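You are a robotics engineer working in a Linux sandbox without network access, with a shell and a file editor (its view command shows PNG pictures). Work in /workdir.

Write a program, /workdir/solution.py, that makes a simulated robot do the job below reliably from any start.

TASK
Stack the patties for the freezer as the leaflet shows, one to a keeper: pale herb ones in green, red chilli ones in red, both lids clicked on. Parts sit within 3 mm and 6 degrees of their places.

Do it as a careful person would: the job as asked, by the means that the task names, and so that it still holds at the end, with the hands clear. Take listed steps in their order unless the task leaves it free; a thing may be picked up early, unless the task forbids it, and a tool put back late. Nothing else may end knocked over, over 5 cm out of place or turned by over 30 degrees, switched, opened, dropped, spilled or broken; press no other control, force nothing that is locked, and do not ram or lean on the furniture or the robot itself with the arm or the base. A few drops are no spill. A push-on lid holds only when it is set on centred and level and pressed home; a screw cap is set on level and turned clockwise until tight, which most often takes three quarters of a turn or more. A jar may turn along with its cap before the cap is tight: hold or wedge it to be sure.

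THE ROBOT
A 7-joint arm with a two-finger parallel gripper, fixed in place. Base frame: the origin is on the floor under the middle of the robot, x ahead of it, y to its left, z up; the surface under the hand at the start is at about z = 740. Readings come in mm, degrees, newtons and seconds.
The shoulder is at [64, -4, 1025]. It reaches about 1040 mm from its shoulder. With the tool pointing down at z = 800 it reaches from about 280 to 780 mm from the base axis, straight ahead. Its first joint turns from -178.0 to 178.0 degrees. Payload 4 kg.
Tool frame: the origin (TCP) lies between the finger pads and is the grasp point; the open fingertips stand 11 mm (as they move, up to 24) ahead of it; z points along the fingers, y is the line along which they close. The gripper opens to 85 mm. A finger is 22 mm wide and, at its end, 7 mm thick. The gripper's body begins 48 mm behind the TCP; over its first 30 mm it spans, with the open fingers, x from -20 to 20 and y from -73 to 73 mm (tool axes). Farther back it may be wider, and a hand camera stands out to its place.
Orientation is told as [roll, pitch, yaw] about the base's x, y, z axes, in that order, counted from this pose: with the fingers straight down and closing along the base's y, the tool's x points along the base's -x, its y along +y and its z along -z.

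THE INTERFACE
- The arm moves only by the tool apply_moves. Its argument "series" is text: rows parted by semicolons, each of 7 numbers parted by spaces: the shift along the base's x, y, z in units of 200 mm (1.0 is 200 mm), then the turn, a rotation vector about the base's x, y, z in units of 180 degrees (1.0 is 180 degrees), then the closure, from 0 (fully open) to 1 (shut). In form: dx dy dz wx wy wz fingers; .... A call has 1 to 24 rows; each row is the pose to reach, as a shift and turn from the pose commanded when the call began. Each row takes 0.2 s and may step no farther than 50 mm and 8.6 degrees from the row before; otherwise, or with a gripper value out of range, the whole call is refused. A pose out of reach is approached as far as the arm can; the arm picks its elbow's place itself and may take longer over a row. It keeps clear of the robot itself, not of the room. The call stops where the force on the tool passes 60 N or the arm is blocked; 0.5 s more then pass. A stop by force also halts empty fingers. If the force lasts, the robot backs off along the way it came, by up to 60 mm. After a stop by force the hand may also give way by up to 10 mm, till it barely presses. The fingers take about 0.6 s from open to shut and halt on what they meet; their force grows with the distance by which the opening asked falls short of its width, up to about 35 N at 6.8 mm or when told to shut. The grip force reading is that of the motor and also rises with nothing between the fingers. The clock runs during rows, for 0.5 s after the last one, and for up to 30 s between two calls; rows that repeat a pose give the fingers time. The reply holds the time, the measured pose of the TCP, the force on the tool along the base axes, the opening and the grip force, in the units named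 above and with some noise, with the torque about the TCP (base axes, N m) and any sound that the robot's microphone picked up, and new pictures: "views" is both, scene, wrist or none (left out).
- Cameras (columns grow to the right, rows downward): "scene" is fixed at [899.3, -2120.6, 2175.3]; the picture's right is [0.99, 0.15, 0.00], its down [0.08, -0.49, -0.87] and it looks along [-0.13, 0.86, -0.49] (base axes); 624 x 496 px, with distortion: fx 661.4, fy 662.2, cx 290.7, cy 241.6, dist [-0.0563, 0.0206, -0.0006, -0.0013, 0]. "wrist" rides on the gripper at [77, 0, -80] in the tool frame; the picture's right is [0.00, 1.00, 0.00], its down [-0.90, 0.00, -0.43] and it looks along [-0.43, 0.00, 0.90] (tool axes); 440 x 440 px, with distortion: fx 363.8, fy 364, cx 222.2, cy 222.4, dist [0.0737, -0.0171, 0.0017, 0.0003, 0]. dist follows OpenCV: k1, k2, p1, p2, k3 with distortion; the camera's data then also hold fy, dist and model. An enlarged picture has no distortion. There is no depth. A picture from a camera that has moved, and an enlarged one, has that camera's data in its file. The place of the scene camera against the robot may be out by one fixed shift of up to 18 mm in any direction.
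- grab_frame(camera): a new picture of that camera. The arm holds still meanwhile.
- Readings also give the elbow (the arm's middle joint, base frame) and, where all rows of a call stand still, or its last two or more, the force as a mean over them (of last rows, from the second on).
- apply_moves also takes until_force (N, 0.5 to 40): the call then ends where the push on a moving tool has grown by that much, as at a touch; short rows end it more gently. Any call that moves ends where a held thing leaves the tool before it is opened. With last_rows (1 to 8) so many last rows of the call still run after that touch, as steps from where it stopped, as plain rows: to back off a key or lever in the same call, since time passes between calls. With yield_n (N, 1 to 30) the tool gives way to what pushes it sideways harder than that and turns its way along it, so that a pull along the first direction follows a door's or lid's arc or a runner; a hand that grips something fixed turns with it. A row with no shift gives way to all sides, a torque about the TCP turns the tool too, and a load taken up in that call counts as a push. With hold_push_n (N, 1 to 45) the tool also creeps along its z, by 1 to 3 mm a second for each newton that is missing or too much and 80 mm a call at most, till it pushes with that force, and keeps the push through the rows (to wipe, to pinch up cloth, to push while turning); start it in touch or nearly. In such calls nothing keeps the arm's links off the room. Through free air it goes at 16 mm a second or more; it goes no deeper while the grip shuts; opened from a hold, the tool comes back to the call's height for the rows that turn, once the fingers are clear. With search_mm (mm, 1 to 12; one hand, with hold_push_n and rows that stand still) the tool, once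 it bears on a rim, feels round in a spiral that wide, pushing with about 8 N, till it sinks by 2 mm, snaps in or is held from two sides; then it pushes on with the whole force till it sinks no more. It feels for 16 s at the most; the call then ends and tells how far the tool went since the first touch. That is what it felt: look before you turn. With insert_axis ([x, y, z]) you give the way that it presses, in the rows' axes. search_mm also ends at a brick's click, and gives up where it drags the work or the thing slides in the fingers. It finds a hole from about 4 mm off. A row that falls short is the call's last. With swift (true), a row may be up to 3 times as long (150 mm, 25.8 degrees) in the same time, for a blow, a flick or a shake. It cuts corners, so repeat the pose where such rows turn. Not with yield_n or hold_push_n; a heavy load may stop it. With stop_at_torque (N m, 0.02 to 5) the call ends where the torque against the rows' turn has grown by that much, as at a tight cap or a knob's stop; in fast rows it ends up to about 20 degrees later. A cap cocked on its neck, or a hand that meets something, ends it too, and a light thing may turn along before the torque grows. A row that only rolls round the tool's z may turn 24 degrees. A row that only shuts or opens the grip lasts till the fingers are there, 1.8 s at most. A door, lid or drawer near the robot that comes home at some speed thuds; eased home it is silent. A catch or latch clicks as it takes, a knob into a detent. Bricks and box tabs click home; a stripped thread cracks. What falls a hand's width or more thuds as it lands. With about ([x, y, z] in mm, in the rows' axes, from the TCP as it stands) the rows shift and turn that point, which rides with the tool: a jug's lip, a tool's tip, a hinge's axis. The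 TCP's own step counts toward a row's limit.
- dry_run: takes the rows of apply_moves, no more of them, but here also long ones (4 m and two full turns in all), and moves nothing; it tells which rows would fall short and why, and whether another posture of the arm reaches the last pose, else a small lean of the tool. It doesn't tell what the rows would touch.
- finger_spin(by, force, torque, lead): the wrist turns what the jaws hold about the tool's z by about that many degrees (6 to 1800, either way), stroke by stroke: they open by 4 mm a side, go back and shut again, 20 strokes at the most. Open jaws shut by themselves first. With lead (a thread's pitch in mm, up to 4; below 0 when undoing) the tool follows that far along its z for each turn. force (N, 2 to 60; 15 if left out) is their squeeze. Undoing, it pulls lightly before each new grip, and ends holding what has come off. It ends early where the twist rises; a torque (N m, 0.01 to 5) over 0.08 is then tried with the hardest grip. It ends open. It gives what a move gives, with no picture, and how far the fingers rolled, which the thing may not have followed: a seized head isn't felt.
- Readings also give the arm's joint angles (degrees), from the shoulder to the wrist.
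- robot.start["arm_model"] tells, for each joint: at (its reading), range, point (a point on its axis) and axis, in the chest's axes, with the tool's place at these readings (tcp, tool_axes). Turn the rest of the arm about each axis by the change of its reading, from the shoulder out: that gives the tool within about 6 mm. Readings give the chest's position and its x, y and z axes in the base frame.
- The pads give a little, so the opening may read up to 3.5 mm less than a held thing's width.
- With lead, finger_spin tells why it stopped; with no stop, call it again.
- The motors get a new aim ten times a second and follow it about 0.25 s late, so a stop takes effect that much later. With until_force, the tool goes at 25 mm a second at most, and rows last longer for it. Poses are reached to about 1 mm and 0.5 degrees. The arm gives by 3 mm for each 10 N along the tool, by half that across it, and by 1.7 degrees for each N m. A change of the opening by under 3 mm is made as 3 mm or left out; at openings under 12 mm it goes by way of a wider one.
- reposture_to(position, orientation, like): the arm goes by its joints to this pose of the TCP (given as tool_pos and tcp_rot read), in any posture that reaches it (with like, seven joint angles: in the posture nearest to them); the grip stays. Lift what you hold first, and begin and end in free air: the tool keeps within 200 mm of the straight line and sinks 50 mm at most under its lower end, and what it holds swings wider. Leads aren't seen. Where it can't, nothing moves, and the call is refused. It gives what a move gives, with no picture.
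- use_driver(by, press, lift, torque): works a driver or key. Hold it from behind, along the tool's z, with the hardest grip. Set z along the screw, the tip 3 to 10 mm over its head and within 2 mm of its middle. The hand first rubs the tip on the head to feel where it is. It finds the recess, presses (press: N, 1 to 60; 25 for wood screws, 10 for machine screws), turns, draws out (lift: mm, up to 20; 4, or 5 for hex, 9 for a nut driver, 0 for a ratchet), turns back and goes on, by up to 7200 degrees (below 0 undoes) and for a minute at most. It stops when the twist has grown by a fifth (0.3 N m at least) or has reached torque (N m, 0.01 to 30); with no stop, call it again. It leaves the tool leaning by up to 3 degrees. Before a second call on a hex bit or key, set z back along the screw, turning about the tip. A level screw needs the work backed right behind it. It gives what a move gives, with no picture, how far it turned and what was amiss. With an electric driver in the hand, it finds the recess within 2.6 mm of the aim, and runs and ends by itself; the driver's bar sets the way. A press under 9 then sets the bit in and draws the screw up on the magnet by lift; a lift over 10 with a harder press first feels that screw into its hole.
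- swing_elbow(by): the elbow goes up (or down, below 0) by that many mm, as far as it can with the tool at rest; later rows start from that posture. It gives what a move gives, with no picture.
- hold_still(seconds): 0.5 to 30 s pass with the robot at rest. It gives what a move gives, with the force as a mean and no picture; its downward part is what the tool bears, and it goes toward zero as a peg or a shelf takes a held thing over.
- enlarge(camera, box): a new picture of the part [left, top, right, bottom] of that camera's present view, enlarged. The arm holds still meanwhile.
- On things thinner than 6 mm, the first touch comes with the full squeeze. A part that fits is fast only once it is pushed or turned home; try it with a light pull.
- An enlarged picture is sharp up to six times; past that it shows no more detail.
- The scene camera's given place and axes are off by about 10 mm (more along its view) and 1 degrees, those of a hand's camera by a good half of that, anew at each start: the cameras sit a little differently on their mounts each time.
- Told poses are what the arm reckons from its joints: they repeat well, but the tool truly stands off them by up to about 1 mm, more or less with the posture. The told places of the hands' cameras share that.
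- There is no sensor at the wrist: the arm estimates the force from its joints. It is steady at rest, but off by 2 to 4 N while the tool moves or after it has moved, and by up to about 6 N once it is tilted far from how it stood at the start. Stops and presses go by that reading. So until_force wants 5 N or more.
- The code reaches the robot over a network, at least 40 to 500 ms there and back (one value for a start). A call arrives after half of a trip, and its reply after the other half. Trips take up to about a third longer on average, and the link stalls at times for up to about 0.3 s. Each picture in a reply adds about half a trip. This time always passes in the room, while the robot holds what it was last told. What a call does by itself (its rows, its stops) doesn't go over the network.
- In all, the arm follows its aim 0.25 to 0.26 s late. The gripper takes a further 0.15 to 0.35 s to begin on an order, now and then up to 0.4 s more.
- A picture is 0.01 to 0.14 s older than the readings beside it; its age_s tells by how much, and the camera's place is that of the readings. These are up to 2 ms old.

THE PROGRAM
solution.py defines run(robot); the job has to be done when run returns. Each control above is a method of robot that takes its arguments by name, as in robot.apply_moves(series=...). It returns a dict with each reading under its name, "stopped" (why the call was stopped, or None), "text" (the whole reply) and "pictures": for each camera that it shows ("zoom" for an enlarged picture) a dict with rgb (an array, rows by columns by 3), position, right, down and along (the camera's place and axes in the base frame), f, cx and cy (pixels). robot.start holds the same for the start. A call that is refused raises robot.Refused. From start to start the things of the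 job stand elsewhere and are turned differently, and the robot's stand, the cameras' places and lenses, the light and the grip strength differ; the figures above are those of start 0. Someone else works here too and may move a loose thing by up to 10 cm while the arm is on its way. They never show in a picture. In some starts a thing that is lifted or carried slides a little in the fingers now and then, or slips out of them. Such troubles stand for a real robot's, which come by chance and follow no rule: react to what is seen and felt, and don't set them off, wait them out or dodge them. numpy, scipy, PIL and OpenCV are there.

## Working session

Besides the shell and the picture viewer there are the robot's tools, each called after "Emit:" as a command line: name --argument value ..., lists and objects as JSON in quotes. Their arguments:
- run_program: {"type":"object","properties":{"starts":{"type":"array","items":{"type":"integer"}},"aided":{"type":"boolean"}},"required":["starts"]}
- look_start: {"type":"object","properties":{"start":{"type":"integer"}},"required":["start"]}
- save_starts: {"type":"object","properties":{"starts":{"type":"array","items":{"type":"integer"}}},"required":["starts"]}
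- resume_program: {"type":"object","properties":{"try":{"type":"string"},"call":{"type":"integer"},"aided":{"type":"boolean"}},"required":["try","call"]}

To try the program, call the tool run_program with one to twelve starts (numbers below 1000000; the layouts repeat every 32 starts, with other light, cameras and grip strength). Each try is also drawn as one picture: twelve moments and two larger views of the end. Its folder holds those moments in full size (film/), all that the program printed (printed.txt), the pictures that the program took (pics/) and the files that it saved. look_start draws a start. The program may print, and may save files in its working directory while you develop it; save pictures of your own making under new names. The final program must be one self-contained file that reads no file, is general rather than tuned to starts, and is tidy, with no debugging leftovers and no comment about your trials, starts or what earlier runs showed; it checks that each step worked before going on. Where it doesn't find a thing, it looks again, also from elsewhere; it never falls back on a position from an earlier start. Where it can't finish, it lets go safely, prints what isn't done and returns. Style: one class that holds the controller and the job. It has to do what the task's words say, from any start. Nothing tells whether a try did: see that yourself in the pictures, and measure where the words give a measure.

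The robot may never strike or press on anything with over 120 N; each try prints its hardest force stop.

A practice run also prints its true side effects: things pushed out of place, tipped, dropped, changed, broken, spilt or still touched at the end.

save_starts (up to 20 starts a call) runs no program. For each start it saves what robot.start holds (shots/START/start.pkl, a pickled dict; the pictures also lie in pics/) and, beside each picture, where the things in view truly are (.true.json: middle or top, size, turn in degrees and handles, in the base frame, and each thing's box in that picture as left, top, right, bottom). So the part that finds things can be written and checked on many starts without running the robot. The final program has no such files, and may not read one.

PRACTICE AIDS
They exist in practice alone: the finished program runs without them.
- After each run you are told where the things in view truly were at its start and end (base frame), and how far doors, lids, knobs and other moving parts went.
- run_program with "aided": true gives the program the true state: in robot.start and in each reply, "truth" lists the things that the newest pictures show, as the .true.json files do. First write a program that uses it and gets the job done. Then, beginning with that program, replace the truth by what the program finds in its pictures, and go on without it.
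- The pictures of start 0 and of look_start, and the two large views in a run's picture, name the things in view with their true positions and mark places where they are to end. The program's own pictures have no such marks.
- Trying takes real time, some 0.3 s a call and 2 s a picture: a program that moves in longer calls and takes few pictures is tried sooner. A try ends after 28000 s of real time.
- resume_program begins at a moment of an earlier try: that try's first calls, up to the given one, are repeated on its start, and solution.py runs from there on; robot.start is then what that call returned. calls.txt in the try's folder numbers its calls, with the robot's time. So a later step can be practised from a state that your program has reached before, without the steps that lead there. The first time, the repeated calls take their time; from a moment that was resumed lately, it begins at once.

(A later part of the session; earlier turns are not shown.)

```bash
cd /workdir && ls && ls dev src && cat src/a_vision.py
```

```text
dev
pics
runs
shots
solution.py
src
start0
dev:
a.png
a_vision_v1.py
b.png
b_robot_v1.py
base.py
build.sh
collect.py
common.py
data.py
fix10.pkl
load.py
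mix.py
new_fit.py
pp.py
s.png
sheet.py
t1.py
t10.py
t11.py
t12.py
t13.py
t14.py
t15.py
t15r.py
t2.py
t3.py
t4.py
t5.py
t6.py
t7.py
t8.py
t9.py
trace.py
vis.py
w.png

src:
a_vision.py
b_robot.py
"""Stack patties in keepers on the holder, three to a colour, and click both lids on.

Everything is found with the wrist camera. Lengths are in mm and angles in degrees.
A round thing's pose is the middle of its top face (top) and the direction of its axis.
"""
from types import SimpleNamespace as Record

import cv2
import numpy as np
from scipy.ndimage import gaussian_filter1d, map_coordinates, maximum_filter, maximum_filter1d, uniform_filter1d
from scipy.optimize import least_squares
from scipy.spatial.transform import Rotation, Slerp

UP = np.array([0.0, 0.0, 1.0])
TABLE = 740.0
TABLE_RGB = np.array([84.0, 62.0, 44.0])  # pictures are balanced so that the table looks like this
COLOURS = ("green", "red")


def solid(radius, height, edges, blocks=(), hollow=(0, 0), rough=0.3, match=0.75):
    """A round shape. blocks: its cylinders (radius, from depth, to depth), less the hollow (radius, depth);
    edges: the circles (radius, depth) that show in a picture; rough: how far they stray from circles;
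    match: the share of them that a picture has to bear out.
    """
    return Record(radius=radius, height=height, edges=edges, blocks=blocks, hollow=hollow, rough=rough, match=match)


SHAPES = {
    "ring": solid(31, 6, [(31, 0), (27, 0), (31, 6), (27, 6)], [(31, 0, 6)], (27, 9)),
    "rim": solid(30, 0, [(30, 0), (27, 0.6)]),
    "keeper": solid(30, 36, [(30, 0), (27, 0.6), (30, 29.7), (26.5, 36)], [(30, 0, 29.7), (26.5, 29.7, 36)], (27, 26.5)),
    "lid": solid(30, 24, [(9, 0), (11, 2), (30, 14.5), (30, 17.5), (26.5, 24)],
                 [(11, 2, 14.5), (30, 14.5, 17.5), (26.5, 17.5, 24)], match=0.65),
    "patty": solid(25.5, 19, [(23, 2), (24.6, 7), (24.6, 12), (23, 17)], [(23, 2, 17), (24.6, 7, 12)], rough=1.0),
    "plate": solid(95, 13, [(95, 0)], rough=1.2),
}
HOLDER = Record(length=210.0, width=105.0, top=TABLE + 12, ring_gap=110.0, ring_offset=6.5)
RING_TOP = HOLDER.top + SHAPES["ring"].height
LEAFLET = Record(width=420.0, depth=190.0, height=265.0)

# How far a fit may shift (mm) and turn (degrees) a thing along and about x, y and z.
ON_SURFACE = (8, 8, 0, 0, 0, 0)
ANY_POSE = (8, 8, 8, 12, 12, 12)


def unit(vector):
    return vector / np.linalg.norm(vector, axis=-1, keepdims=True)


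def direction(angle):
    angle = np.radians(angle)
    return np.stack([np.cos(angle), np.sin(angle), 0 * angle], -1)


def apart(a, b):
    """Distance in the horizontal plane."""
    return np.linalg.norm(np.asarray(a)[..., :2] - np.asarray(b)[..., :2], axis=-1)


def slant(axis):
    return np.degrees(np.arccos(np.clip(axis[2], -1, 1)))


def upright(axis):
    """The shortest turn that takes the vertical to axis."""
    hinge = np.cross(UP, axis) + [1e-9, 0, 0]
    return Rotation.from_rotvec(unit(hinge) * slant(axis), degrees=True)


# ---------------------------------------------------------------- pictures

def make_view(picture, mount, gains, fingers):
    """A picture with its camera; mount corrects the camera's told pose, fingers hide a part."""
    told = Rotation.from_matrix(np.array([picture[k] for k in ("right", "down", "along")]).T)
    view = Record(told=told, told_origin=np.array(picture["position"], float),
                  focal=np.array([picture["f"], picture.get("fy", picture["f"])]),
                  centre=np.array([picture["cx"], picture["cy"]]),
                  distortion=picture.get("dist", np.zeros(5)), raw=picture["rgb"], fingers=fingers)
    develop(view, mount, gains)
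    return view


def camera_pose(view, mount):
    return (view.told_origin + view.told.apply(mount[:3]),
            (view.told * Rotation.from_rotvec(mount[3:6], degrees=True)).as_matrix())


def develop(view, mount, gains):
    view.origin, view.axes = camera_pose(view, mount)
    view.rgb = cv2.GaussianBlur(view.raw.astype(np.float32), (0, 0), 0.7) * np.float32(gains)
    for finger in view.fingers:
        hide(view, finger)


def hide(view, points):
    """Blank the part of the picture that the hull of these points covers."""
    pixels = project(view, points, field=2.5)
    pixels = pixels[np.isfinite(pixels[:, 0])]
    if len(pixels) > 2:
        mask = np.zeros(view.rgb.shape[:2], np.uint8)
        cv2.fillConvexPoly(mask, cv2.convexHull(pixels.astype(np.int32)), 1)
        view.rgb[mask > 0] = np.nan


def project(view, points, field=1.0):
    local = (points - view.origin) @ view.axes
    depth = np.where(local[..., 2] > 1, local[..., 2], np.nan)
    x, y = local[..., 0] / depth, local[..., 1] / depth
    k1, k2, p1, p2, k3 = view.distortion
    r = np.where(x * x + y * y < field, x * x + y * y, np.nan)
    scale = 1 + r * (k1 + r * (k2 + r * k3))
    return view.centre + view.focal * np.stack([x * scale + 2 * p1 * x * y + p2 * (r + 2 * x * x),
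                                                y * scale + 2 * p2 * x * y + p1 * (r + 2 * y * y)], -1)


def sample(view, image, points):
    """The image's values at these places; nan where they are out of sight."""
    pixels = np.nan_to_num(project(view, points), nan=-9)
    return map_coordinates(image, [pixels[..., 1], pixels[..., 0]], order=1, cval=np.nan)


def contrast(kind, colour):
    """Weights for red, green and blue that make such a thing brighter than what lies round it."""
    if kind in ("plate", "leaflet"):
        return np.float32([0, 0.5, 0.5])
    if colour == "red":
        return np.float32([1, -0.5, -0.5])
    return np.float32([1, 0, -1] if kind == "patty" else [-0.5, 1, -0.5])


def tinted(rgb, kind, colour):
    """Which of these pixels have the colour of such a thing."""
    r, g, b = np.log(np.moveaxis(rgb, -1, 0) + 6)
    meaty = g - b > 0.27 * (r - g) + 0.04
    if kind == "patty":
        return meaty & (r > 4.3) & (r - g > 0.53) if colour == "red" else meaty & (r > 4.85) & (abs(r - g - 0.36) < 0.17)
    return r - g < -0.08 if colour == "green" else ~meaty & (r - g > 0.33)


def colours_at(view, points):
    """The colours at these places; nan where they are out of sight."""
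    pixels = np.nan_to_num(project(view, points), nan=-9).astype(np.float32)
    return cv2.remap(view.rgb, pixels, None, cv2.INTER_LINEAR, borderValue=(np.nan,) * 3)


def tint_share(view, kind, colour, top, axis=UP):
    """How much of what shows of a thing in this pose has the thing's colour."""
    shape = SHAPES[kind]
    depth, radii = {"ring": (0, [28.9]), "rim": (0, [28.5]), "lid": (16, [8, 16, 24])}.get(kind, (shape.height / 2, [6, 12, 18]))
    spokes = upright(axis).apply(direction(np.arange(0, 360, 15)))
    colours = colours_at(view, top - depth * axis + np.multiply.outer(radii, spokes))
    return tinted(colours, kind, colour).sum() / max(np.isfinite(colours[..., 0]).sum(), 1)


# ---------------------------------------------------------------- fitting shapes to pictures

def contour(kind, top, axis, eye):
    """Points on those edges of a thing that show from eye, and the directions across them."""
    shape, frame = SHAPES[kind], upright(axis)
    eye = frame.inv().apply(eye - top)
    points, tangents = [], []
    for radius, depth in shape.edges:
        angles = np.linspace(0, 360, int(min(2.4 * radius, 90)), endpoint=False)
        points.append(radius * direction(angles) - depth * UP)
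        tangents.append(direction(angles + 90))
    for radius, start, end in shape.blocks:
        for side in (-1, 1) if np.hypot(*eye[:2]) > radius else ():
            angle = np.degrees(np.arctan2(eye[1], eye[0]) + side * np.arccos(radius / np.hypot(*eye[:2])))
            depths = np.arange(start + 3, end - 3, 4.0)
            points.append(radius * direction(angle) - np.outer(depths, UP))
            tangents.append(np.tile(UP, (len(depths), 1)))
    points, tangents = np.concatenate(points), np.concatenate(tangents)
    rays = unit(eye - points)
    behind = -30 if kind == "patty" else 1  # a patty is rounded: only its silhouette shows
    along = points[:, None] + rays[:, None] * np.arange(behind, 60, 1.5)[:, None]
    r, depth = np.hypot(along[..., 0], along[..., 1]), -along[..., 2]
    filled = np.zeros(r.shape, bool)
    for radius, start, end in shape.blocks:
        filled |= (r < radius - 0.05) & (start < depth) & (depth < end)
    shown = ~(filled & ((r > shape.hollow[0] + 0.05) | (depth > shape.hollow[1]))).any(1)
    across = unit(np.cross(tangents, rays))
    across *= np.sign((across * (points + shape.height / 2 * UP)).sum(1, keepdims=True))
    return top + frame.apply(points[shown]), frame.apply(across[shown])


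def edge_table(view, kind, colour, points, across, offsets):
    """How much of an edge there is at these offsets across each point: from 0 to 1, or nan if out of sight."""
    pixel = np.linalg.norm(view.origin - points.mean(0)) / view.focal[0] / (offsets[1] - offsets[0])
    colours = colours_at(view, points[:, None] + across[:, None] * offsets[:, None])
    step, around = max(round(pixel), 1), 2 * int(2.5 * pixel + 1) + 1
    change = np.roll(colours, step, 1) - np.roll(colours, -step, 1)
    if kind in ("patty", "plate"):
        change = np.maximum(change @ contrast(kind, colour), 0)
    else:
        change = np.linalg.norm(change, axis=2)
    change[:, :step] = change[:, -step:] = 0
    peak = maximum_filter1d(np.nan_to_num(change), around, axis=1)
    sharpness = 1 - uniform_filter1d(np.nan_to_num(change), 2 * around + 1, axis=1) / (peak + 0.01)
    return (change / (peak + (8 if kind == "patty" else 3))) ** 2 * np.clip(2.5 * sharpness, 0, 1)


def fit(views, kind, colour, top, axis=UP, freedom=ON_SURFACE, frame=np.eye(3), rounds=5):
    """The pose near the given one in which a thing's edges lie best on the edges in the pictures.

    freedom counts along the columns of frame. Of the result, seen is the share of the thing's edges
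    that is in sight, and match the share of these that the pictures bear out.
    """
    rough, chance = SHAPES[kind].rough, np.random.default_rng(0)
    freedom, moved = np.array(freedom) + 1e-6, np.zeros(6)
    for scale in 0.5 ** np.arange(rounds):
        contours = [contour(kind, top, axis, view.origin) for view in views]
        points, across = (np.concatenate(part) for part in zip(*contours))
        slopes = np.c_[across @ frame, np.radians(np.cross(points - top, across) @ frame)]
        moves = chance.uniform(-1, 1, (1200, 6)) * np.clip(scale * np.array([6, 6, 6, 12, 12, 12]), scale * freedom, freedom)
        moves[0] = 0
        shifts = moves @ slopes.T
        span = 2.5 * shifts.std()
        offsets = np.linspace(-span - 3, span + 3, 81)
        spacing = offsets[1] - offsets[0]
        table = np.concatenate([edge_table(view, kind, colour, *edges, offsets) for view, edges in zip(views, contours)])
        merit = gaussian_filter1d(np.nan_to_num(table, nan=0.15), max(0.1 * span, 0.5 * rough) / spacing, axis=1)
        scores = merit[np.arange(len(merit)), np.rint(shifts / spacing + 40).astype(int).clip(0, 80)].mean(1)
        ranking = np.argsort(0.02 * (((moved + moves) / freedom) ** 2).sum(1) - scores)
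        move = moves[ranking[:1 if scale > 0.3 else 6]].mean(0)
        moved += move
        top, axis = top + frame @ move[:3], Rotation.from_rotvec(frame @ move[3:], degrees=True).apply(axis)
    distance = np.linalg.norm(views[0].origin - top)
    near = np.where(abs(offsets - (slopes @ move)[:, None]) < rough + 0.5 * distance / views[0].focal[0], table, 0)
    seen, borne_out = np.isfinite(near).all(1), near.max(1) > 0.35
    return Record(kind=kind, colour=colour, top=top, axis=axis, distance=distance, score=scores[ranking[0]],
                  seen=seen.mean(), match=borne_out.sum() / max(seen.sum(), 1), ray=(top - views[0].origin) @ views[0].axes)


def candidates(view, kind, colour, height, centre, reach):
    """Places near centre where the picture resembles such a thing with its top at this height."""
    shape, cell = SHAPES[kind], 4.0 if kind == "plate" else 1.5
    hollow = kind in ("ring", "rim", "keeper")
    radius, depth = (28.6, 0) if hollow else max(shape.edges)
    steps = np.arange(-reach - radius - 10, reach + radius + 10, cell)
    grid = np.stack(np.meshgrid(centre[0] + steps, centre[1] + steps, [height - depth]), -1)[:, :, 0]
    plan = sample(view, view.rgb @ contrast(kind, colour), grid)
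    rows, columns = np.gradient(plan)
    scale = np.hypot(rows, columns) + 4
    rows, columns = (np.nan_to_num(part / scale).astype(np.float32) for part in (rows, columns))
    count = int((radius + 8) / cell)
    y, x = np.mgrid[-count:count + 1, -count:count + 1] * cell
    r = np.hypot(x, y) + 1e-6
    if hollow:
        ring = np.exp(-((r - radius - 1.8) / 1.5) ** 2) - np.exp(-((r - radius + 1.8) / 1.5) ** 2)
    else:
        ring = np.exp(-((r - radius) / (2 * cell)) ** 2)
    ring /= abs(ring).sum()
    vote = -cv2.filter2D(columns, -1, ring * x / r) - cv2.filter2D(rows, -1, ring * y / r)
    peaks = (vote == maximum_filter(vote, count | 1)) & (vote > 0.07) & (apart(grid, centre) < reach)
    return [np.array([*place[:2], height]) for place in grid[peaks][np.argsort(-vote[peaks])][:8]]


def convincing(thing):
    return thing.seen > (0.4 if thing.kind == "plate" else 0.6) and thing.match > SHAPES[thing.kind].match


def find(view, kind, colour, centre, reach, support):
    """Upright things of one sort near centre; support tells how high the surface is at a place."""
    shape, found = SHAPES[kind], []
    for place in candidates(view, kind, colour, support(centre) + shape.height, centre, reach):
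        rise = support(place) + shape.height - place[2]
        place = place + (place - view.origin) * rise / (place[2] - view.origin[2])
        if kind == "plate" or tint_share(view, kind, colour, place) > 0.6:
            found.append(fit([view], kind, colour, place))
    return [thing for thing in found if convincing(thing)]


def tint_mask(view, kind, colour):
    """An image that is near 1 where the picture has the colour of such a thing."""
    return cv2.GaussianBlur(np.float32(tinted(view.rgb, kind, colour)), (0, 0), 1.5)


def patches(view, kind, colour):
    """Places on the table where a patch of about the size of such a thing has its colour."""
    grid = view.origin * [1, 1, 0] + np.moveaxis(np.mgrid[-400:400:4, -400:400:4, :1], 0, -1)[:, :, 0] + (TABLE + 15) * UP
    plan = np.nan_to_num(sample(view, tint_mask(view, kind, colour), grid))
    near, wide = cv2.blur(plan, (9, 9)), cv2.blur(plan, (35, 35))
    merit = cv2.GaussianBlur(plan, (0, 0), 5)
    return list(grid[(merit == maximum_filter(merit, 15)) & (near > 0.45) & (wide < 0.4)])


def poses_near(views, kind, colour, spot, skyline):
    """Well-fitting poses, however tilted, of such a thing within some 11 cm of spot; the best come first."""
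    shape, chance = SHAPES[kind], np.random.default_rng(0)
    masks = [tint_mask(view, kind, colour) for view in views]

    def covered(points):
        shares = np.array([sample(view, mask, points) for view, mask in zip(views, masks)])
        return np.where(np.isfinite(shares).sum(0) > 1, np.nan_to_num(shares, nan=1).min(0), 0)

    middles = np.mgrid[-110:111:4, -110:111:4, 8:150:4].reshape(3, -1).T + [spot[0], spot[1], TABLE]
    middles = middles[covered(middles) > 0.6]
    middles = chance.permutation(middles[middles[:, 2] > skyline(middles) + 3])[:1200]
    if not len(middles):
        return []
    axes = np.array([UP * np.cos(np.radians(tilt)) + direction(angle) * np.sin(np.radians(tilt))
                     for tilt in range(0, 181, 18)
                     for angle in np.linspace(0, 360, 1 + int(17 * np.sin(np.radians(tilt))), endpoint=False)])
    hull = np.concatenate([0.9 * (radius * direction(np.arange(0, 360, 30)) + (shape.height / 2 - depth) * UP)
                           for radius, *depths in shape.blocks for depth in depths])
    merit = np.array([covered(middles[:, None] + upright(axis).apply(hull)).mean(1) for axis in axes])
    fits = []
    for index in np.argsort(-merit.max(1))[:70]:
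        top = middles[merit[index].argmax()] + axes[index] * shape.height / 2
        fits.append(fit(views, kind, colour, top, axes[index], ANY_POSE, rounds=3))
    fits = [fit(views, kind, colour, thing.top, thing.axis, ANY_POSE)
            for thing in sorted(fits, key=lambda thing: -thing.score)[:10]]
    return sorted((thing for thing in fits if convincing(thing)), key=lambda thing: -thing.score)


# ---------------------------------------------------------------- the leaflet and the camera's mount

def leaflet_face(leaflet):
    """Points on the leaflet's board; foot is the middle of its lower edge, facing points to its back."""
    side = direction(leaflet.facing + 90) * LEAFLET.width
    rise = direction(leaflet.facing) * LEAFLET.depth + UP * LEAFLET.height
    return leaflet.foot + np.mgrid[-0.5:0.5:25j, 0:1:20j].reshape(2, -1).T @ np.array([side, rise])


def find_leaflet(views):
    """The pose at which the lower and side edges of a pale, leaning board fit the pictures best."""
    along, up = np.linspace(-0.48, 0.48, 13), np.linspace(0.03, 0.6, 6)
    border = np.r_[np.c_[along, 0 * along], np.c_[0 * up - 0.5, up], np.c_[0 * up + 0.5, up]]
    outward = np.r_[[(0, -1)] * 13, [(-1, 0)] * 6, [(1, 0)] * 6] / np.array([LEAFLET.width, 325.0])
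    images = [view.rgb @ contrast("leaflet", None) for view in views]

    def merit(poses, gap):
        foot = np.c_[poses[:, :2], np.full(len(poses), TABLE)][:, None]
        side = LEAFLET.width * direction(poses[:, 2] + 90)[:, None]
        rise = (LEAFLET.depth * direction(poses[:, 2]) + LEAFLET.height * UP)[:, None]
        total, count = 0, 0
        for view, image in zip(views, images):
            inner, outer = (sample(view, image, foot + side * at[:, :1] + rise * at[:, 1:])
                            for at in (border - gap * outward, border + gap * outward))
            contrast = np.minimum(inner, 130) - outer - np.maximum(outer - 80, 0)
            total, count = total + np.nan_to_num(contrast), count + np.isfinite(contrast)
        return (total / np.maximum(count, 1)).mean(1)

    poses = np.array([(*(reach * direction(bearing))[:2], bearing + turn) for reach in range(450, 1100, 20)
                      for bearing in np.arange(-60, 100, 1200 / reach) for turn in range(-42, 43, 6)])
    for gap, step in ((16, None), (8, (5, 5, 1.5)), (4, (2, 2, 0.5))):
        if step:
            poses = best + np.mgrid[-4:5, -4:5, -4:5].reshape(3, -1).T * step
        scores = merit(poses, gap)
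        best = poses[scores.argmax()]
    return Record(foot=np.array([*best[:2], TABLE]), facing=best[2], score=scores.max())


def find_rings(view, centre, reach, doubt):
    """The holder's two rings, if both are in sight; their apparent height may be out by doubt."""
    rings = []
    for colour in COLOURS:
        fits = [fit([view], "ring", colour, place, freedom=(8, 8, 10, 0, 0, 0))
                for height in RING_TOP + np.arange(-doubt, doubt + 1, 14)
                for place in candidates(view, "ring", colour, height, centre, reach)[:4]]
        rings.append([ring for ring in fits if convincing(ring)
                      and tint_share(view, "ring", colour, ring.top) - tint_share(view, "keeper", colour, ring.top) > 0.5])
    pairs = [(green, red) for green in rings[0] for red in rings[1]
             if abs(apart(green.top, red.top) - HOLDER.ring_gap) < 6]
    return max(pairs, key=lambda pair: pair[0].match + pair[1].match, default=())


def solve_mount(sightings, gains):
    """The camera's mounting error that makes all sightings (view, ring) of the two rings agree.

    Also gives the rings' middles and the mean misfit.
    """
    def misfit(x):
        centres, errors = x[7:].reshape(2, 2), []
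        for (view, ring), ray in zip(sightings, rays):
            origin, axes = camera_pose(view, x)
            ray = axes @ ray
            place = origin + ray * (RING_TOP + x[6] - origin[2]) / ray[2]
            errors.append((place[:2] - centres[COLOURS.index(ring.colour)]) * 1000 / ring.distance)
        return np.concatenate([x[:7] / [8, 8, 15, 0.6, 0.6, 0.6, 0.4], [(apart(*centres) - HOLDER.ring_gap) / 0.1]] + errors)

    for _ in range(2):
        rays = [ring.ray for _, ring in sightings]
        centres = [np.mean([ring.top[:2] for _, ring in sightings if ring.colour == c], 0) for c in COLOURS]
        result = least_squares(misfit, np.r_[np.zeros(7), np.ravel(centres)], loss="soft_l1")
        mount, centres = result.x[:6], np.c_[result.x[7:].reshape(2, 2), [RING_TOP] * 2]
        for view, _ in sightings:
            develop(view, mount, gains)
        sightings = [(view, fit([view], "ring", ring.colour, centres[COLOURS.index(ring.colour)], freedom=(4, 4, 0, 0, 0, 0)))
                     for view, ring in sightings]
    return mount, centres, np.mean(abs(result.fun[8:]))


def white_balance(views):
    """Gains that give the brown table, which fills most of these views, its standard colour."""
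    pixels = np.concatenate([view.raw[:290:4, ::4].reshape(-1, 3) for view in views]).astype(float)
    red, green = pixels[:, 0], pixels[:, 1]
    pixels = pixels[(red > 1.08 * green) & (red < 2 * green) & (green < np.percentile(green, 65))]
    return TABLE_RGB / np.median(pixels, 0)
```

```bash
cd /workdir && cat src/b_robot.py
```

```text
# ---------------------------------------------------------------- the hand and the arm

SHOULDER = np.array([60.0, 0.0, 1025.0])
HAND_LENGTH = 312.0  # from the wrist to the TCP
DOWNWARD = Rotation.from_matrix(np.diag([-1.0, 1.0, -1.0]))  # the tool's axes at zero roll, pitch and yaw
SURVEY_HEIGHT = 1120.0
TURNS = (0, 17, -17, 34, -34, 51, -51, 68, -68, 85, -85)  # of the hand about the vertical, from facing outward
LEANS = (-30, 68)  # the least and the most that the hand leans when it turns a thing over
OVERTURNED = 45  # a thing that slants more is stood up before it is used

# opening: to go round the thing; width: between the pads; depth: how far down they hold it.
GRIPS = {
    "keeper": Record(opening=74.0, width=60.0, depth=20.0, squeeze=55.0),
    "patty": Record(opening=63.0, width=50.0, depth=10.5, squeeze=49.4),
    "lid": Record(opening=42.0, width=21.0, depth=13.0, squeeze=0.0),
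}
NESTING = 6.0  # how deep a keeper's foot or a lid's plug goes into the rim below
PATTY_DEPTH = 8.0  # how far a patty's top lies under its keeper's rim
STEPS = ("keeper", "patty") * 3 + ("lid",)


def bearing(place):
    return np.degrees(np.arctan2(place[1], place[0] - SHOULDER[0]))


def polar(radius, angle, height):
    return SHOULDER * [1, 1, 0] + radius * direction(angle) + height * UP


def spin(angle):
    return Rotation.from_euler("z", angle, degrees=True)


def attitude(heading, lean=0.0):
    """The tool's axes with the camera on the side of heading and the fingers leaning that way."""
    return spin(heading + 180) * Rotation.from_euler("y", lean, degrees=True) * DOWNWARD


def reachable(position, axes):
    wrist = position - axes.apply([0, 0, HAND_LENGTH])
    return 275 < np.linalg.norm(wrist - SHOULDER) < 712 and apart(wrist, SHOULDER) > 190


def fingertip(opening):
    """How far the fingertips stand ahead of the TCP."""
    return np.interp(opening, [20, 40, 50, 60, 70, 85], [24, 22.4, 20.8, 19, 16.2, 11])


def finger_points(opening, spare=0.0):
    """Points on the two fingers, in the tool's frame."""
    section = np.array([(0, 0), (7, 0), (0, -18), (9, -18), (0, -37), (15, -37), (0, -55), (28, -55)])
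    return [np.array([(x, side * (opening / 2 + y), fingertip(opening) + z + spare)
                      for x in (-11 - spare, 0, 11 + spare) for y, z in section]) for side in (-1, 1)]


def hand_points(opening):
    """Points on the fingers, the gripper's body, the camera and the wrist, in the tool's frame."""
    body = np.mgrid[-20:20:2j, -73:73:9j, -48:-48:1j].reshape(3, -1).T
    camera = np.mgrid[40:105:4j, -28:28:3j, -52:-52:1j].reshape(3, -1).T
    wrist = [48 * direction(np.arange(0, 360, 30)) - UP * back for back in (78, 130, 190, 250, 310)]
    return np.concatenate(finger_points(opening) + [body, camera] + wrist)


def cylinder(top, axis, radius, height):
    circle = upright(axis).apply(radius * direction(np.arange(0, 360, 20)))
    return np.concatenate([top + circle, top + circle - axis * height])


def middle(thing):
    return thing.top - thing.axis * SHAPES[thing.kind].height / 2


def grip_for(thing):
    """A lid is taken by its knob, but by its edge, like a keeper, when it lies overturned."""
    return GRIPS["keeper" if thing.kind == "lid" and slant(thing.axis) > OVERTURNED else thing.kind]


def grasp_pose(thing, turn, lean):
    """The tool's pose for taking a thing with the hand turned and leaning so."""
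    grip, axes = grip_for(thing), attitude(bearing(thing.top) + turn, lean)
    if slant(thing.axis) > OVERTURNED:
        _, start, end = max(SHAPES[thing.kind].blocks)
        return thing.top - thing.axis * (start + end) / 2 - axes.apply([0, 0, fingertip(grip.width) - 9]), axes
    slope = axes.inv().apply(thing.axis)[0]
    depth = grip.depth - (0 if thing.kind == "patty" else (11 - 7 * abs(slope)) * abs(slope))
    return thing.top - thing.axis * depth - axes.apply([-7 * slope, 0, fingertip(grip.width)]), axes


def best_lean(axis):
    """The hand's lean that brings an axis, given in the tool's frame, nearest to upright; also the slant left."""
    return min((slant(attitude(0, lean).apply(axis)), lean) for lean in range(LEANS[0], LEANS[1] + 1, 2))[::-1]


def name(kind, colour):
    return f"{'herb' if colour == 'green' else 'chilli'} patty" if kind == "patty" else f"{colour} {kind}"


class PattyStacker:
    """The robot's controller and the job. A step that goes wrong raises RuntimeError."""

    def __init__(self, robot):
        self.robot = robot
        self.reply = robot.start
        self.opening = 85.0
        self.mount = np.zeros(6)
        self.gains = np.ones(3)
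        self.leaflet = None
        self.stacks = {}  # by colour: the middle of the uppermost rim
        self.done = {colour: 0 for colour in COLOURS}
        self.plates = []
        self.things = []  # loose keepers, patties and lids
        self.spots = []  # places that are known to be on the table
        self.mishap = None  # where the hand was when something last went wrong
        self.held = None  # the thing in the hand, its pose in the tool's frame
        self.snapped = False  # whether the lid last taken has been heard to click

    # ------------------------------------------------------------ moving

    @property
    def position(self):
        return np.array(self.reply["tool_pos"], float)

    @property
    def axes(self):
        return Rotation.from_euler("xyz", self.reply["tcp_rot"], degrees=True) * DOWNWARD

    def send(self, rows, **options):
        """One call; each row is a shift and a turn from the pose last commanded."""
        series = ";".join(" ".join(f"{value:.6f}" for value in (*shift / 200, *turn / 180, 1 - self.opening / 85))
                          for shift, turn in rows)
        self.reply = self.robot.apply_moves(series=series, **options)
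        self.snapped |= "snap" in self.reply["text"]
        stopped = self.reply["stopped"]
        if stopped and "left the tool" in stopped:
            if self.held:
                self.held = None
                raise RuntimeError("it slipped out of the fingers")
        elif stopped and "until_force" not in options:
            raise RuntimeError(f"the arm stopped: {stopped}")

    def follow(self, poses, look=False):
        """Move through these poses, more gently with a load; with look, end with a picture."""
        stride, swing = (30, 6) if self.held else (45, 8)
        steps = [(self.position, self.axes)]
        for position, axes in poses:
            start, start_axes = steps[-1]
            turn = (axes * start_axes.inv()).as_rotvec(degrees=True)
            count = int(max(np.linalg.norm(position - start) / stride, np.linalg.norm(turn) / swing)) + 1
            steps += [(start + (position - start) * share, Rotation.from_rotvec(turn * share, degrees=True) * start_axes)
                      for share in np.arange(1, count + 1) / count]
        steps = steps[1:] + steps[-1:] * (2 if look else 1)
        while steps:
            batch, steps = steps[:18], steps[18:]
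            self.send([(position - self.position, (axes * self.axes.inv()).as_rotvec(degrees=True))
                       for position, axes in batch], **({"views": "wrist"} if look and not steps else {}))
            if np.linalg.norm(batch[-1][0] - self.position) > 4:
                raise RuntimeError("the arm fell short of its aim")
        return self.view() if look else None

    def go(self, position, axes=None, look=False):
        return self.follow([(position, self.axes if axes is None else axes)], look)

    def rise(self, height, look=False):
        """Go straight up, as far as the arm reaches."""
        while height > 5 and not reachable(self.position + height * UP, self.axes):
            height -= 5
        return self.go(self.position + height * UP, look=look)

    def feel_down(self, depth, stride=4.0, force=7):
        """Go down by depth or until something is touched; tells whether it was."""
        count = int(max(depth, 0) / stride) + 1
        self.send([(-UP * depth * row / count, np.zeros(3)) for row in range(1, count + 1)], until_force=force)
        return bool(self.reply["stopped"])

    def set_fingers(self, opening):
        self.opening = opening
        self.send([(np.zeros(3), np.zeros(3))])

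    def travel(self, position, axes, look=False):
        """Go there round the robot's column, no higher than it takes to clear what is on the table."""
        start, shares = self.position, np.linspace(0, 1, 25)
        angles = np.linspace(bearing(start), bearing(position), len(shares))
        ends = Rotation.concatenate([spin(-angles[0]) * self.axes, spin(-angles[-1]) * axes])
        turns = [np.degrees(np.arctan2(side[0], -side[1])) for side in ends.apply([0, 1, 0])]
        leaning = Slerp([0, 1], Rotation.concatenate([spin(-turn) * end for turn, end in zip(turns, ends)]))
        attitudes = [spin(angle) * leaning(share) for angle, share in zip(angles + np.interp(shares, [0, 1], turns), shares)]
        radii = np.linspace(apart(start, SHOULDER), apart(position, SHOULDER), len(shares))
        routes = []
        for detour in (0, 50, 100, 160, 230):
            bend = detour * np.minimum(1, 1.3 * np.sin(np.pi * shares))
            path = np.array([polar(*place) for place in
                             zip(radii - bend, angles, np.linspace(start[2], position[2], len(shares)))])
            lacking = [max(0, 10 - self.clearance(place, turn, 12)) for place, turn in zip(path, attitudes)]
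            needed = path[:, 2] + lacking
            path[:, 2] = (needed[None] - 0.5 * np.maximum(apart(path[:, None], path[None]) - 30, 0)).max(1)
            blocked = sum(not reachable(place, turn) for place, turn in zip(path, attitudes))
            over = self.held and any(apart(path, rim).min() < 55 for colour, rim in self.stacks.items() if colour != self.held.colour)
            routes.append((300 * blocked + 60 * bool(over) + path[:, 2].max() + 0.1 * detour, path))
        path = min(routes, key=lambda route: route[0])[1]
        poses = [(path[0], attitudes[0])]
        for pose in zip(path[1:-1], attitudes[1:-1]):
            if np.linalg.norm(pose[0] - poses[-1][0]) > 20 or (pose[1] * poses[-1][1].inv()).magnitude() > 0.08:
                poses.append(pose)
        return self.follow(poses + [(path[-1], axes), (position, axes)], look)

    # ------------------------------------------------------------ what stands where

    def on_holder(self, points, margin):
        if not self.stacks:
            return np.zeros(np.shape(points)[:-1], bool)
        green, red = (self.stacks[colour] * [1, 1, 0] for colour in COLOURS)
        along, offset = unit(red - green), points - (green + red) / 2
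        return ((abs(offset @ along) < HOLDER.length / 2 + margin)
                & (abs(offset @ np.cross(UP, along) + HOLDER.ring_offset) < HOLDER.width / 2 + margin))

    def support(self, place):
        """The height of the surface on which a thing there stands."""
        for plate in self.plates:
            if apart(place, plate.top) < SHAPES["plate"].radius:
                return TABLE + np.interp(apart(place, plate.top), [50, 90], [5, 11])
        return HOLDER.top if self.on_holder(place, 0) else TABLE

    def skyline(self, points, margin, ignore=None):
        """For each point, the height of the tallest thing within margin of it."""
        heights = [np.where(self.on_holder(points, margin), HOLDER.top, TABLE)]
        for plate in self.plates:
            distance = apart(points, plate.top)
            heights.append((TABLE + np.interp(distance + margin, [72, 93], [5, 13]))
                           * (distance < SHAPES["plate"].radius + margin))
        for colour, rim in self.stacks.items():
            lid = SHAPES["lid"].height - NESTING if self.done[colour] == len(STEPS) else 0
            heights.append((rim[2] + lid) * (apart(points, rim) < SHAPES["ring"].radius + margin))
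        for thing in self.things:
            if thing is not ignore:
                shape, tilt = SHAPES[thing.kind], np.hypot(*thing.axis[:2])
                highest = middle(thing)[2] + shape.height / 2 * abs(thing.axis[2]) + shape.radius * tilt
                heights.append(highest * (apart(points, middle(thing)) < shape.radius + 5 * tilt + margin))
        if self.leaflet:
            offset, room = points - self.leaflet.foot, margin + 15
            back = offset @ direction(self.leaflet.facing) + room
            over = abs(offset @ direction(self.leaflet.facing + 90)) < LEAFLET.width / 2 + room
            heights.append((TABLE + LEAFLET.height * np.clip(back / LEAFLET.depth, 0, 1))
                           * (over & (back < LEAFLET.depth + 2 * room)))
        return np.max(heights, 0)

    def clearance(self, position, axes, margin, opening=None, ignore=None, loaded=True):
        """The least gap under the hand and its load in this pose."""
        points = hand_points(opening or max(self.opening, self.reply["grip_width"]))
        if self.held and loaded:
            shape = SHAPES[self.held.kind]
            points = np.concatenate([points, cylinder(self.held.top, self.held.axis, shape.radius, shape.height)])
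        points = position + axes.apply(points)
        return (points[:, 2] - self.skyline(points, margin, ignore)).min()

    # ------------------------------------------------------------ looking

    def view(self):
        fingers = [self.position + self.axes.apply(finger) for finger in finger_points(self.reply["grip_width"], 1)]
        return make_view(self.reply["pictures"]["wrist"], self.mount, self.gains, fingers)

    def look(self):
        return self.go(self.position, look=True)

    def look_at(self, target, distance, turn=0, lean=20, aside=0.0):
        """A picture with target a little above its middle, or aside, and at about this distance."""
        sight = unit(np.array([-0.33, aside, 0.94]))
        for further in range(0, 200, 40):
            for outward in range(0, 41, 8):
                tip = Rotation.from_rotvec(direction(bearing(target) - 90) * outward, degrees=True)
                for share in (1, 0.5, 0):
                    axes = tip * attitude(bearing(target) + turn, lean * share)
                    position = target - axes.apply(sight * (distance + further) + [77, 0, -80])
                    if reachable(position, axes) and self.clearance(position, axes, 15) > 15:
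                        return self.travel(position, axes, look=True)
        raise RuntimeError("there is no place to look from")

    def look_down(self, radius, angle):
        return self.go(polar(radius, angle, SURVEY_HEIGHT), attitude(angle, 29), look=True)

    def observe(self, view):
        """Bring the lists of plates and loose things up to date from one picture."""
        hide(view, leaflet_face(self.leaflet))
        for colour, rim in self.stacks.items():
            if self.done[colour]:
                hide(view, cylinder(rim, UP, 32, rim[2] - HOLDER.top))
        drop = view.origin[2] - TABLE
        centre, reach = view.origin + view.axes[:, 2] * drop / -view.axes[2, 2], 0.85 * drop
< truncated lines 290-450 >
...        if not convincing(free):
                continue
            if abs(middle(free) - middle(thing))[2] > 3.5 or (kind != "patty" and slant(free.axis) > 5):
                thing.top, thing.axis = free.top, free.axis
                grasp, view = self.hover(thing, 50)
            if not self.still_there(view, thing):
                continue
            position, axes = grasp_pose(thing, *grasp)
            height = 45 if slant(thing.axis) > 8 else grip_for(thing).depth + 8
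            if self.still_there(self.go(position + height * UP, axes, look=True), thing):
                position, axes = grasp_pose(thing, *grasp)
                self.go(np.array([*position[:2], self.position[2]]), axes)
                if not self.feel_down(self.position[2] - position[2]):
                    self.mishap = None
                    return thing
            self.rise(50)
        raise RuntimeError("it could not be approached")

    def grip_softly(self):
        """Close on a patty just enough to hold it: any further, and the jaws squeeze with a force that dents."""
        squeeze = GRIPS["patty"].squeeze
        for attempt in range(30):
            self.set_fingers(squeeze)
            force = self.reply["finger_force"]
            self.reply = self.robot.hold_still(seconds=0.5)
            force = (force + self.reply["finger_force"]) / 2
            if max(0.75 - 0.05 * attempt, 0.5) < force < 8:
                return
            if force < 0.3 and attempt > 7:
                squeeze -= 0.25
            self.set_fingers(GRIPS["patty"].opening)
        raise RuntimeError("the fingers get no hold on it")

    def pick(self, kind, colour):
        """Take such a thing and lift it; tells whether it was lying overturned."""
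        thing = self.approach(kind, colour)
        grip, self.snapped = grip_for(thing), False
        if kind == "patty":
            self.grip_softly()
        else:
            self.set_fingers(grip.squeeze)
            if abs(self.reply["grip_width"] - grip.width) > 2.5:
                raise RuntimeError("the fingers closed to the wrong width")
        freedom = (5, 5, 0, 0, 0, 0) if slant(thing.axis) < 1 else (4, 4, 2, 8, 8, 8)
        gripped = fit([self.look()], kind, colour, thing.top, thing.axis, freedom)
        if gripped.match < 0.55:
            raise RuntimeError("it is not between the fingers")
        self.things = [other for other in self.things if other is not thing]
        top, axis = self.axes.inv().apply([gripped.top - self.position, gripped.axis])
        self.held = Record(kind=kind, colour=colour, grip=grip, top=top, axis=unit(axis * [1, 0, 1]))
        self.check_held(self.rise(25, look=True))
        return slant(thing.axis) > OVERTURNED

    def check_held(self, view):
        """Measure how the thing sits in the fingers now; tells whether it has slid."""
        held = self.held
        if self.reply["grip_width"] < held.grip.width - 4:
            self.held = None
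            raise RuntimeError("it has gone from the fingers")
        top, axis = self.position + self.axes.apply(held.top), self.axes.apply(held.axis)
        still, slid = (fit([view], held.kind, held.colour, top, axis, freedom, self.axes.as_matrix())
                       for freedom in ((0.8, 0.5, 1.2, 0, 1, 0), (8, 0.5, 8, 0, 4 if held.kind == "patty" else 14, 0)))
        if max(still.match, slid.match) < 0.55 or tint_share(view, held.kind, held.colour, slid.top, slid.axis) < 0.6:
            raise RuntimeError("it is no longer held properly")
        if slid.score < 1.15 * still.score:
            return False
        held.top, held.axis = self.axes.inv().apply([slid.top - self.position, slid.axis])
        return True

    # ------------------------------------------------------------ setting down

    def carry_pose(self, place, turn):
        """The tool's pose that holds the load level with the middle of its underside at place."""
        axes = attitude(bearing(place) + turn)
        axes = upright(axes.apply(self.held.axis)).inv() * axes
        return place + SHAPES[self.held.kind].height * UP - axes.apply(self.held.top), axes

    def viewpoint(self, rim, turn):
        """Where the load has to be for the camera to see the rim past it."""
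        return rim + 22 * UP - 62 * direction(bearing(rim) + turn)

    def plan_delivery(self, rim):
        options = []
        for turn in TURNS:
            seated, waiting = self.carry_pose(rim, turn), self.carry_pose(self.viewpoint(rim, turn), turn)
            if reachable(*seated) and reachable(*waiting) and reachable(seated[0] + 40 * UP, seated[1]):
                lift = max(0, 10 - self.clearance(*waiting, 8))
                room = self.clearance(seated[0] + 22 * UP, seated[1], 12, self.held.grip.opening, loaded=False)
                over = any(0 < apart(other, rim) and apart(other, self.viewpoint(rim, turn)) < 75 for other in self.stacks.values())
                options.append((lift + 10 * max(0, 20 - room) + 15 * over + abs(turn) / 10, turn, lift))
        if not options:
            raise RuntimeError("the stack is out of reach")
        return min(options)[1:]

    def sight_rim(self, view, colour, reach):
        """Measure the uppermost rim of a stack anew; tells how far it has moved, or None if it is not there."""
        rim, kind = self.stacks[colour], "rim" if self.done[colour] else "ring"
        for place in [rim] + candidates(view, kind, colour, rim[2], rim, reach):
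            found = fit([view], kind, colour, place)
            if found.seen > 0.5 and found.match > 0.75 and tint_share(view, kind, colour, found.top) > 0.6:
                self.stacks[colour] = np.array([*found.top[:2], rim[2]])
                return apart(found.top, rim)
        return None

    def find_stacks(self):
        """Look for both stacks from farther off, in case the holder has been moved."""
        for colour in COLOURS:
            if self.done[colour] < len(STEPS):
                self.sight_rim(self.look_at(self.stacks[colour], 300), colour, 130)

    def line_up(self):
        """Bring the load to just above its stack; gives the hand's turn there."""
        colour = self.held.colour
        for _ in range(5):
            turn, lift = self.plan_delivery(self.stacks[colour])
            view = self.travel(*self.carry_pose(self.viewpoint(self.stacks[colour], turn) + lift * UP, turn), look=True)
            self.check_held(view)
            moved = self.sight_rim(view, colour, 50)
            if moved is None:
                self.find_stacks()
            elif moved < 4:
                over = self.stacks[colour]
                self.check_held(self.follow([self.carry_pose(over + (22 + lift) * UP, turn),
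                                             self.carry_pose(over + 10 * UP, turn)], look=True))
                return turn
        raise RuntimeError("the stack's rim was not found")

    def underside(self):
        held = self.held
        return self.position + self.axes.apply(held.top - held.axis * SHAPES[held.kind].height)

    def seat(self):
        """Lower a keeper or lid until it has gone into the rim below."""
        for nudge in ((0, 0, 0), (0, 0, 0), (1.2, 0, 0), (-0.6, 1, 0), (-0.6, -1, 0)):
            turn = self.line_up()
            rim = self.stacks[self.held.colour]
            for _ in range(2):
                self.go(*self.carry_pose(rim + nudge + 3 * UP, turn))
            self.feel_down(NESTING + 9, stride=1.0, force=6)
            self.check_held(self.look())
            if self.underside()[2] < rim[2] - 2:
                return
            self.rise(20)
        raise RuntimeError("it does not go into the rim")

    def click(self):
        """Press the lid harder and harder until it is heard to snap home; tells whether it did."""
        start, depth = self.position[2], 0.0
        while not self.snapped and depth < 40 and self.reply["contact_force"][2] < 50:
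            self.send([(-UP * row, np.zeros(3)) for row in (1.5, 3.0)])
            depth += 3
        self.send([(UP * (depth - (start - self.position[2])), np.zeros(3))])
        return self.snapped

    def lower_patty(self):
        """Dip the patty into its keeper until the fingers, which do not fit inside, are just over the rim."""
        for _ in range(3):
            turn = self.line_up()
            rim = self.stacks[self.held.colour]
            position, axes = self.carry_pose(rim + 3 * UP, turn)
            for _ in range(2):
                self.go(position, axes)
            lowest = min((position + axes.apply(finger))[:, 2].min() for finger in finger_points(GRIPS["patty"].width))
            self.feel_down(lowest - rim[2] - 1.5, stride=1.5, force=6)
            if not self.check_held(self.look()):
                return
            self.rise(20)

    def release(self):
        opening, self.held = self.held.grip.opening, None
        self.set_fingers(opening)

    def stand_on_table(self):
        """Set the load down on a free spot of the table, as nearly upright as the hand can turn it."""
        held, shape = self.held, SHAPES[self.held.kind]
        lean, options = best_lean(held.axis)[0], []
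        hull = np.concatenate([cylinder(held.top - start * held.axis, held.axis, radius, end - start)
                               for radius, start, end in shape.blocks])
        for spot in self.spots:
            room = sum(self.skyline(spot, margin) == TABLE for margin in (45, 60, 80))
            for turn in TURNS[::2] if room else ():
                axes = attitude(bearing(spot) + turn, lean)
                position = spot - axes.apply(middle(held)) * [1, 1, 0] - axes.apply(hull)[:, 2].min() * UP
                if (reachable(position, axes) and reachable(position + 80 * UP, axes)
                        and self.clearance(position, axes, 20, held.grip.opening, loaded=False) > 1):
                    options.append((apart(spot, self.position) - 150 * room + abs(turn), len(options), position, axes))
        if not options:
            raise RuntimeError("there is no free spot on the table")
        position, axes = min(options)[2:]
        self.travel(position + 25 * UP, axes)
        self.go(position + 6 * UP, axes)
        self.feel_down(5.5 if held.kind == "patty" else 12, stride=1.5, force=6)
        self.mishap = self.position
        self.release()
        self.rise(70)

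    def clear_hand(self):
        """Leave the hand empty and free."""
        self.mishap = self.position
        if self.held:
            try:
                self.stand_on_table()
                return
            except (RuntimeError, self.robot.Refused):
                if self.held:
                    self.feel_down(min(self.clearance(self.position, self.axes, 0) - 1, 90))
        self.held = None
        self.set_fingers(min(self.reply["grip_width"] + 14, 85))
        self.rise(60)

    def centre_patty(self, colour):
        """Close the fingers just over the rim from three sides, so that a patty caught on it drops in."""
        rim = self.stacks[colour]
        lean = next((lean for lean in range(0, 43, 6) if reachable(rim + 60 * UP, attitude(bearing(rim), lean))), 42)
        for turn in (0, 60, -60):
            axes = attitude(bearing(rim) + turn, lean)
            tips = axes.apply(np.concatenate(finger_points(53)))
            position = rim - axes.apply([0, 0, fingertip(53)]) * [1, 1, 0] + (2 - tips[:, 2].min()) * UP
            if reachable(position, axes) and self.clearance(position, axes, 3, 85) > 1:
                self.opening = 85.0
                self.travel(position + 35 * UP, axes)
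                if not self.feel_down(35, force=5):
                    self.set_fingers(54)
                    self.set_fingers(85)
                self.rise(35)

    # ------------------------------------------------------------ the job

    def in_place(self, view, kind, colour):
        """Whether the picture shows such a thing sitting properly on top of its stack."""
        rim = self.stacks[colour]
        if kind == "patty":
            edge = fit([view], "rim", colour, rim)
            patty = fit([view], kind, colour, edge.top - PATTY_DEPTH * UP)
            return (convincing(edge) and apart(patty.top, edge.top) < 4 and tint_share(view, "rim", colour, edge.top) > 0.85
                    and tint_share(view, kind, colour, patty.top) > 0.7)
        top = rim + (SHAPES[kind].height - NESTING) * UP
        found = fit([view], kind, colour, top, UP, (4, 4, 6, 8, 8, 0))
        if not (convincing(found) and np.linalg.norm(found.top - top) < 4 and slant(found.axis) < 4):
            return False
        if kind == "keeper":
            self.stacks[colour] = np.array([*found.top[:2], top[2]])
        return kind == "keeper" or self.snapped

    def arrived(self, kind, colour):
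        """After trouble, look at the stack from above: the thing may have ended up in its place."""
        view = self.look_at(self.stacks[colour], 200)
        if self.in_place(view, kind, colour):
            return True
        if kind == "patty" and tint_share(view, kind, colour, self.stacks[colour] + 15 * UP) > 0.4:
            self.centre_patty(colour)
            return self.in_place(self.look_at(self.stacks[colour], 200), kind, colour)
        return False

    def add(self, kind, colour):
        """Put one more thing on a stack, trying again where it fails."""
        for _ in range(10):
            self.search(kind, colour)
            try:
                if self.pick(kind, colour):
                    self.stand_on_table()
                    continue
                if kind == "patty":
                    self.lower_patty()
                else:
                    self.seat()
                if kind == "lid" and not self.click():
                    raise RuntimeError("it did not click")
                self.release()
                if self.in_place(self.rise(65, look=True), kind, colour):
                    return
                raise RuntimeError("it does not sit properly")
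            except (RuntimeError, self.robot.Refused) as trouble:
                print(f"{name(kind, colour)}: {trouble}")
                self.clear_hand()
                if self.arrived(kind, colour):
                    return
        raise RuntimeError(f"gave up on the {name(kind, colour)}")

    def work(self):
        try:
            self.survey()
            for kind in STEPS:
                for colour in COLOURS:
                    self.add(kind, colour)
                    self.done[colour] += 1
            print("Both stacks are filled and closed.")
        except (RuntimeError, self.robot.Refused) as trouble:
            missing = [name(kind, colour) for colour in COLOURS for kind in STEPS[self.done[colour]:]]
            print(f"Stopped: {trouble}. Not stacked: {', '.join(missing)}.")
            self.clear_hand()
        self.rise(80)


def run(robot):
    PattyStacker(robot).work()
```

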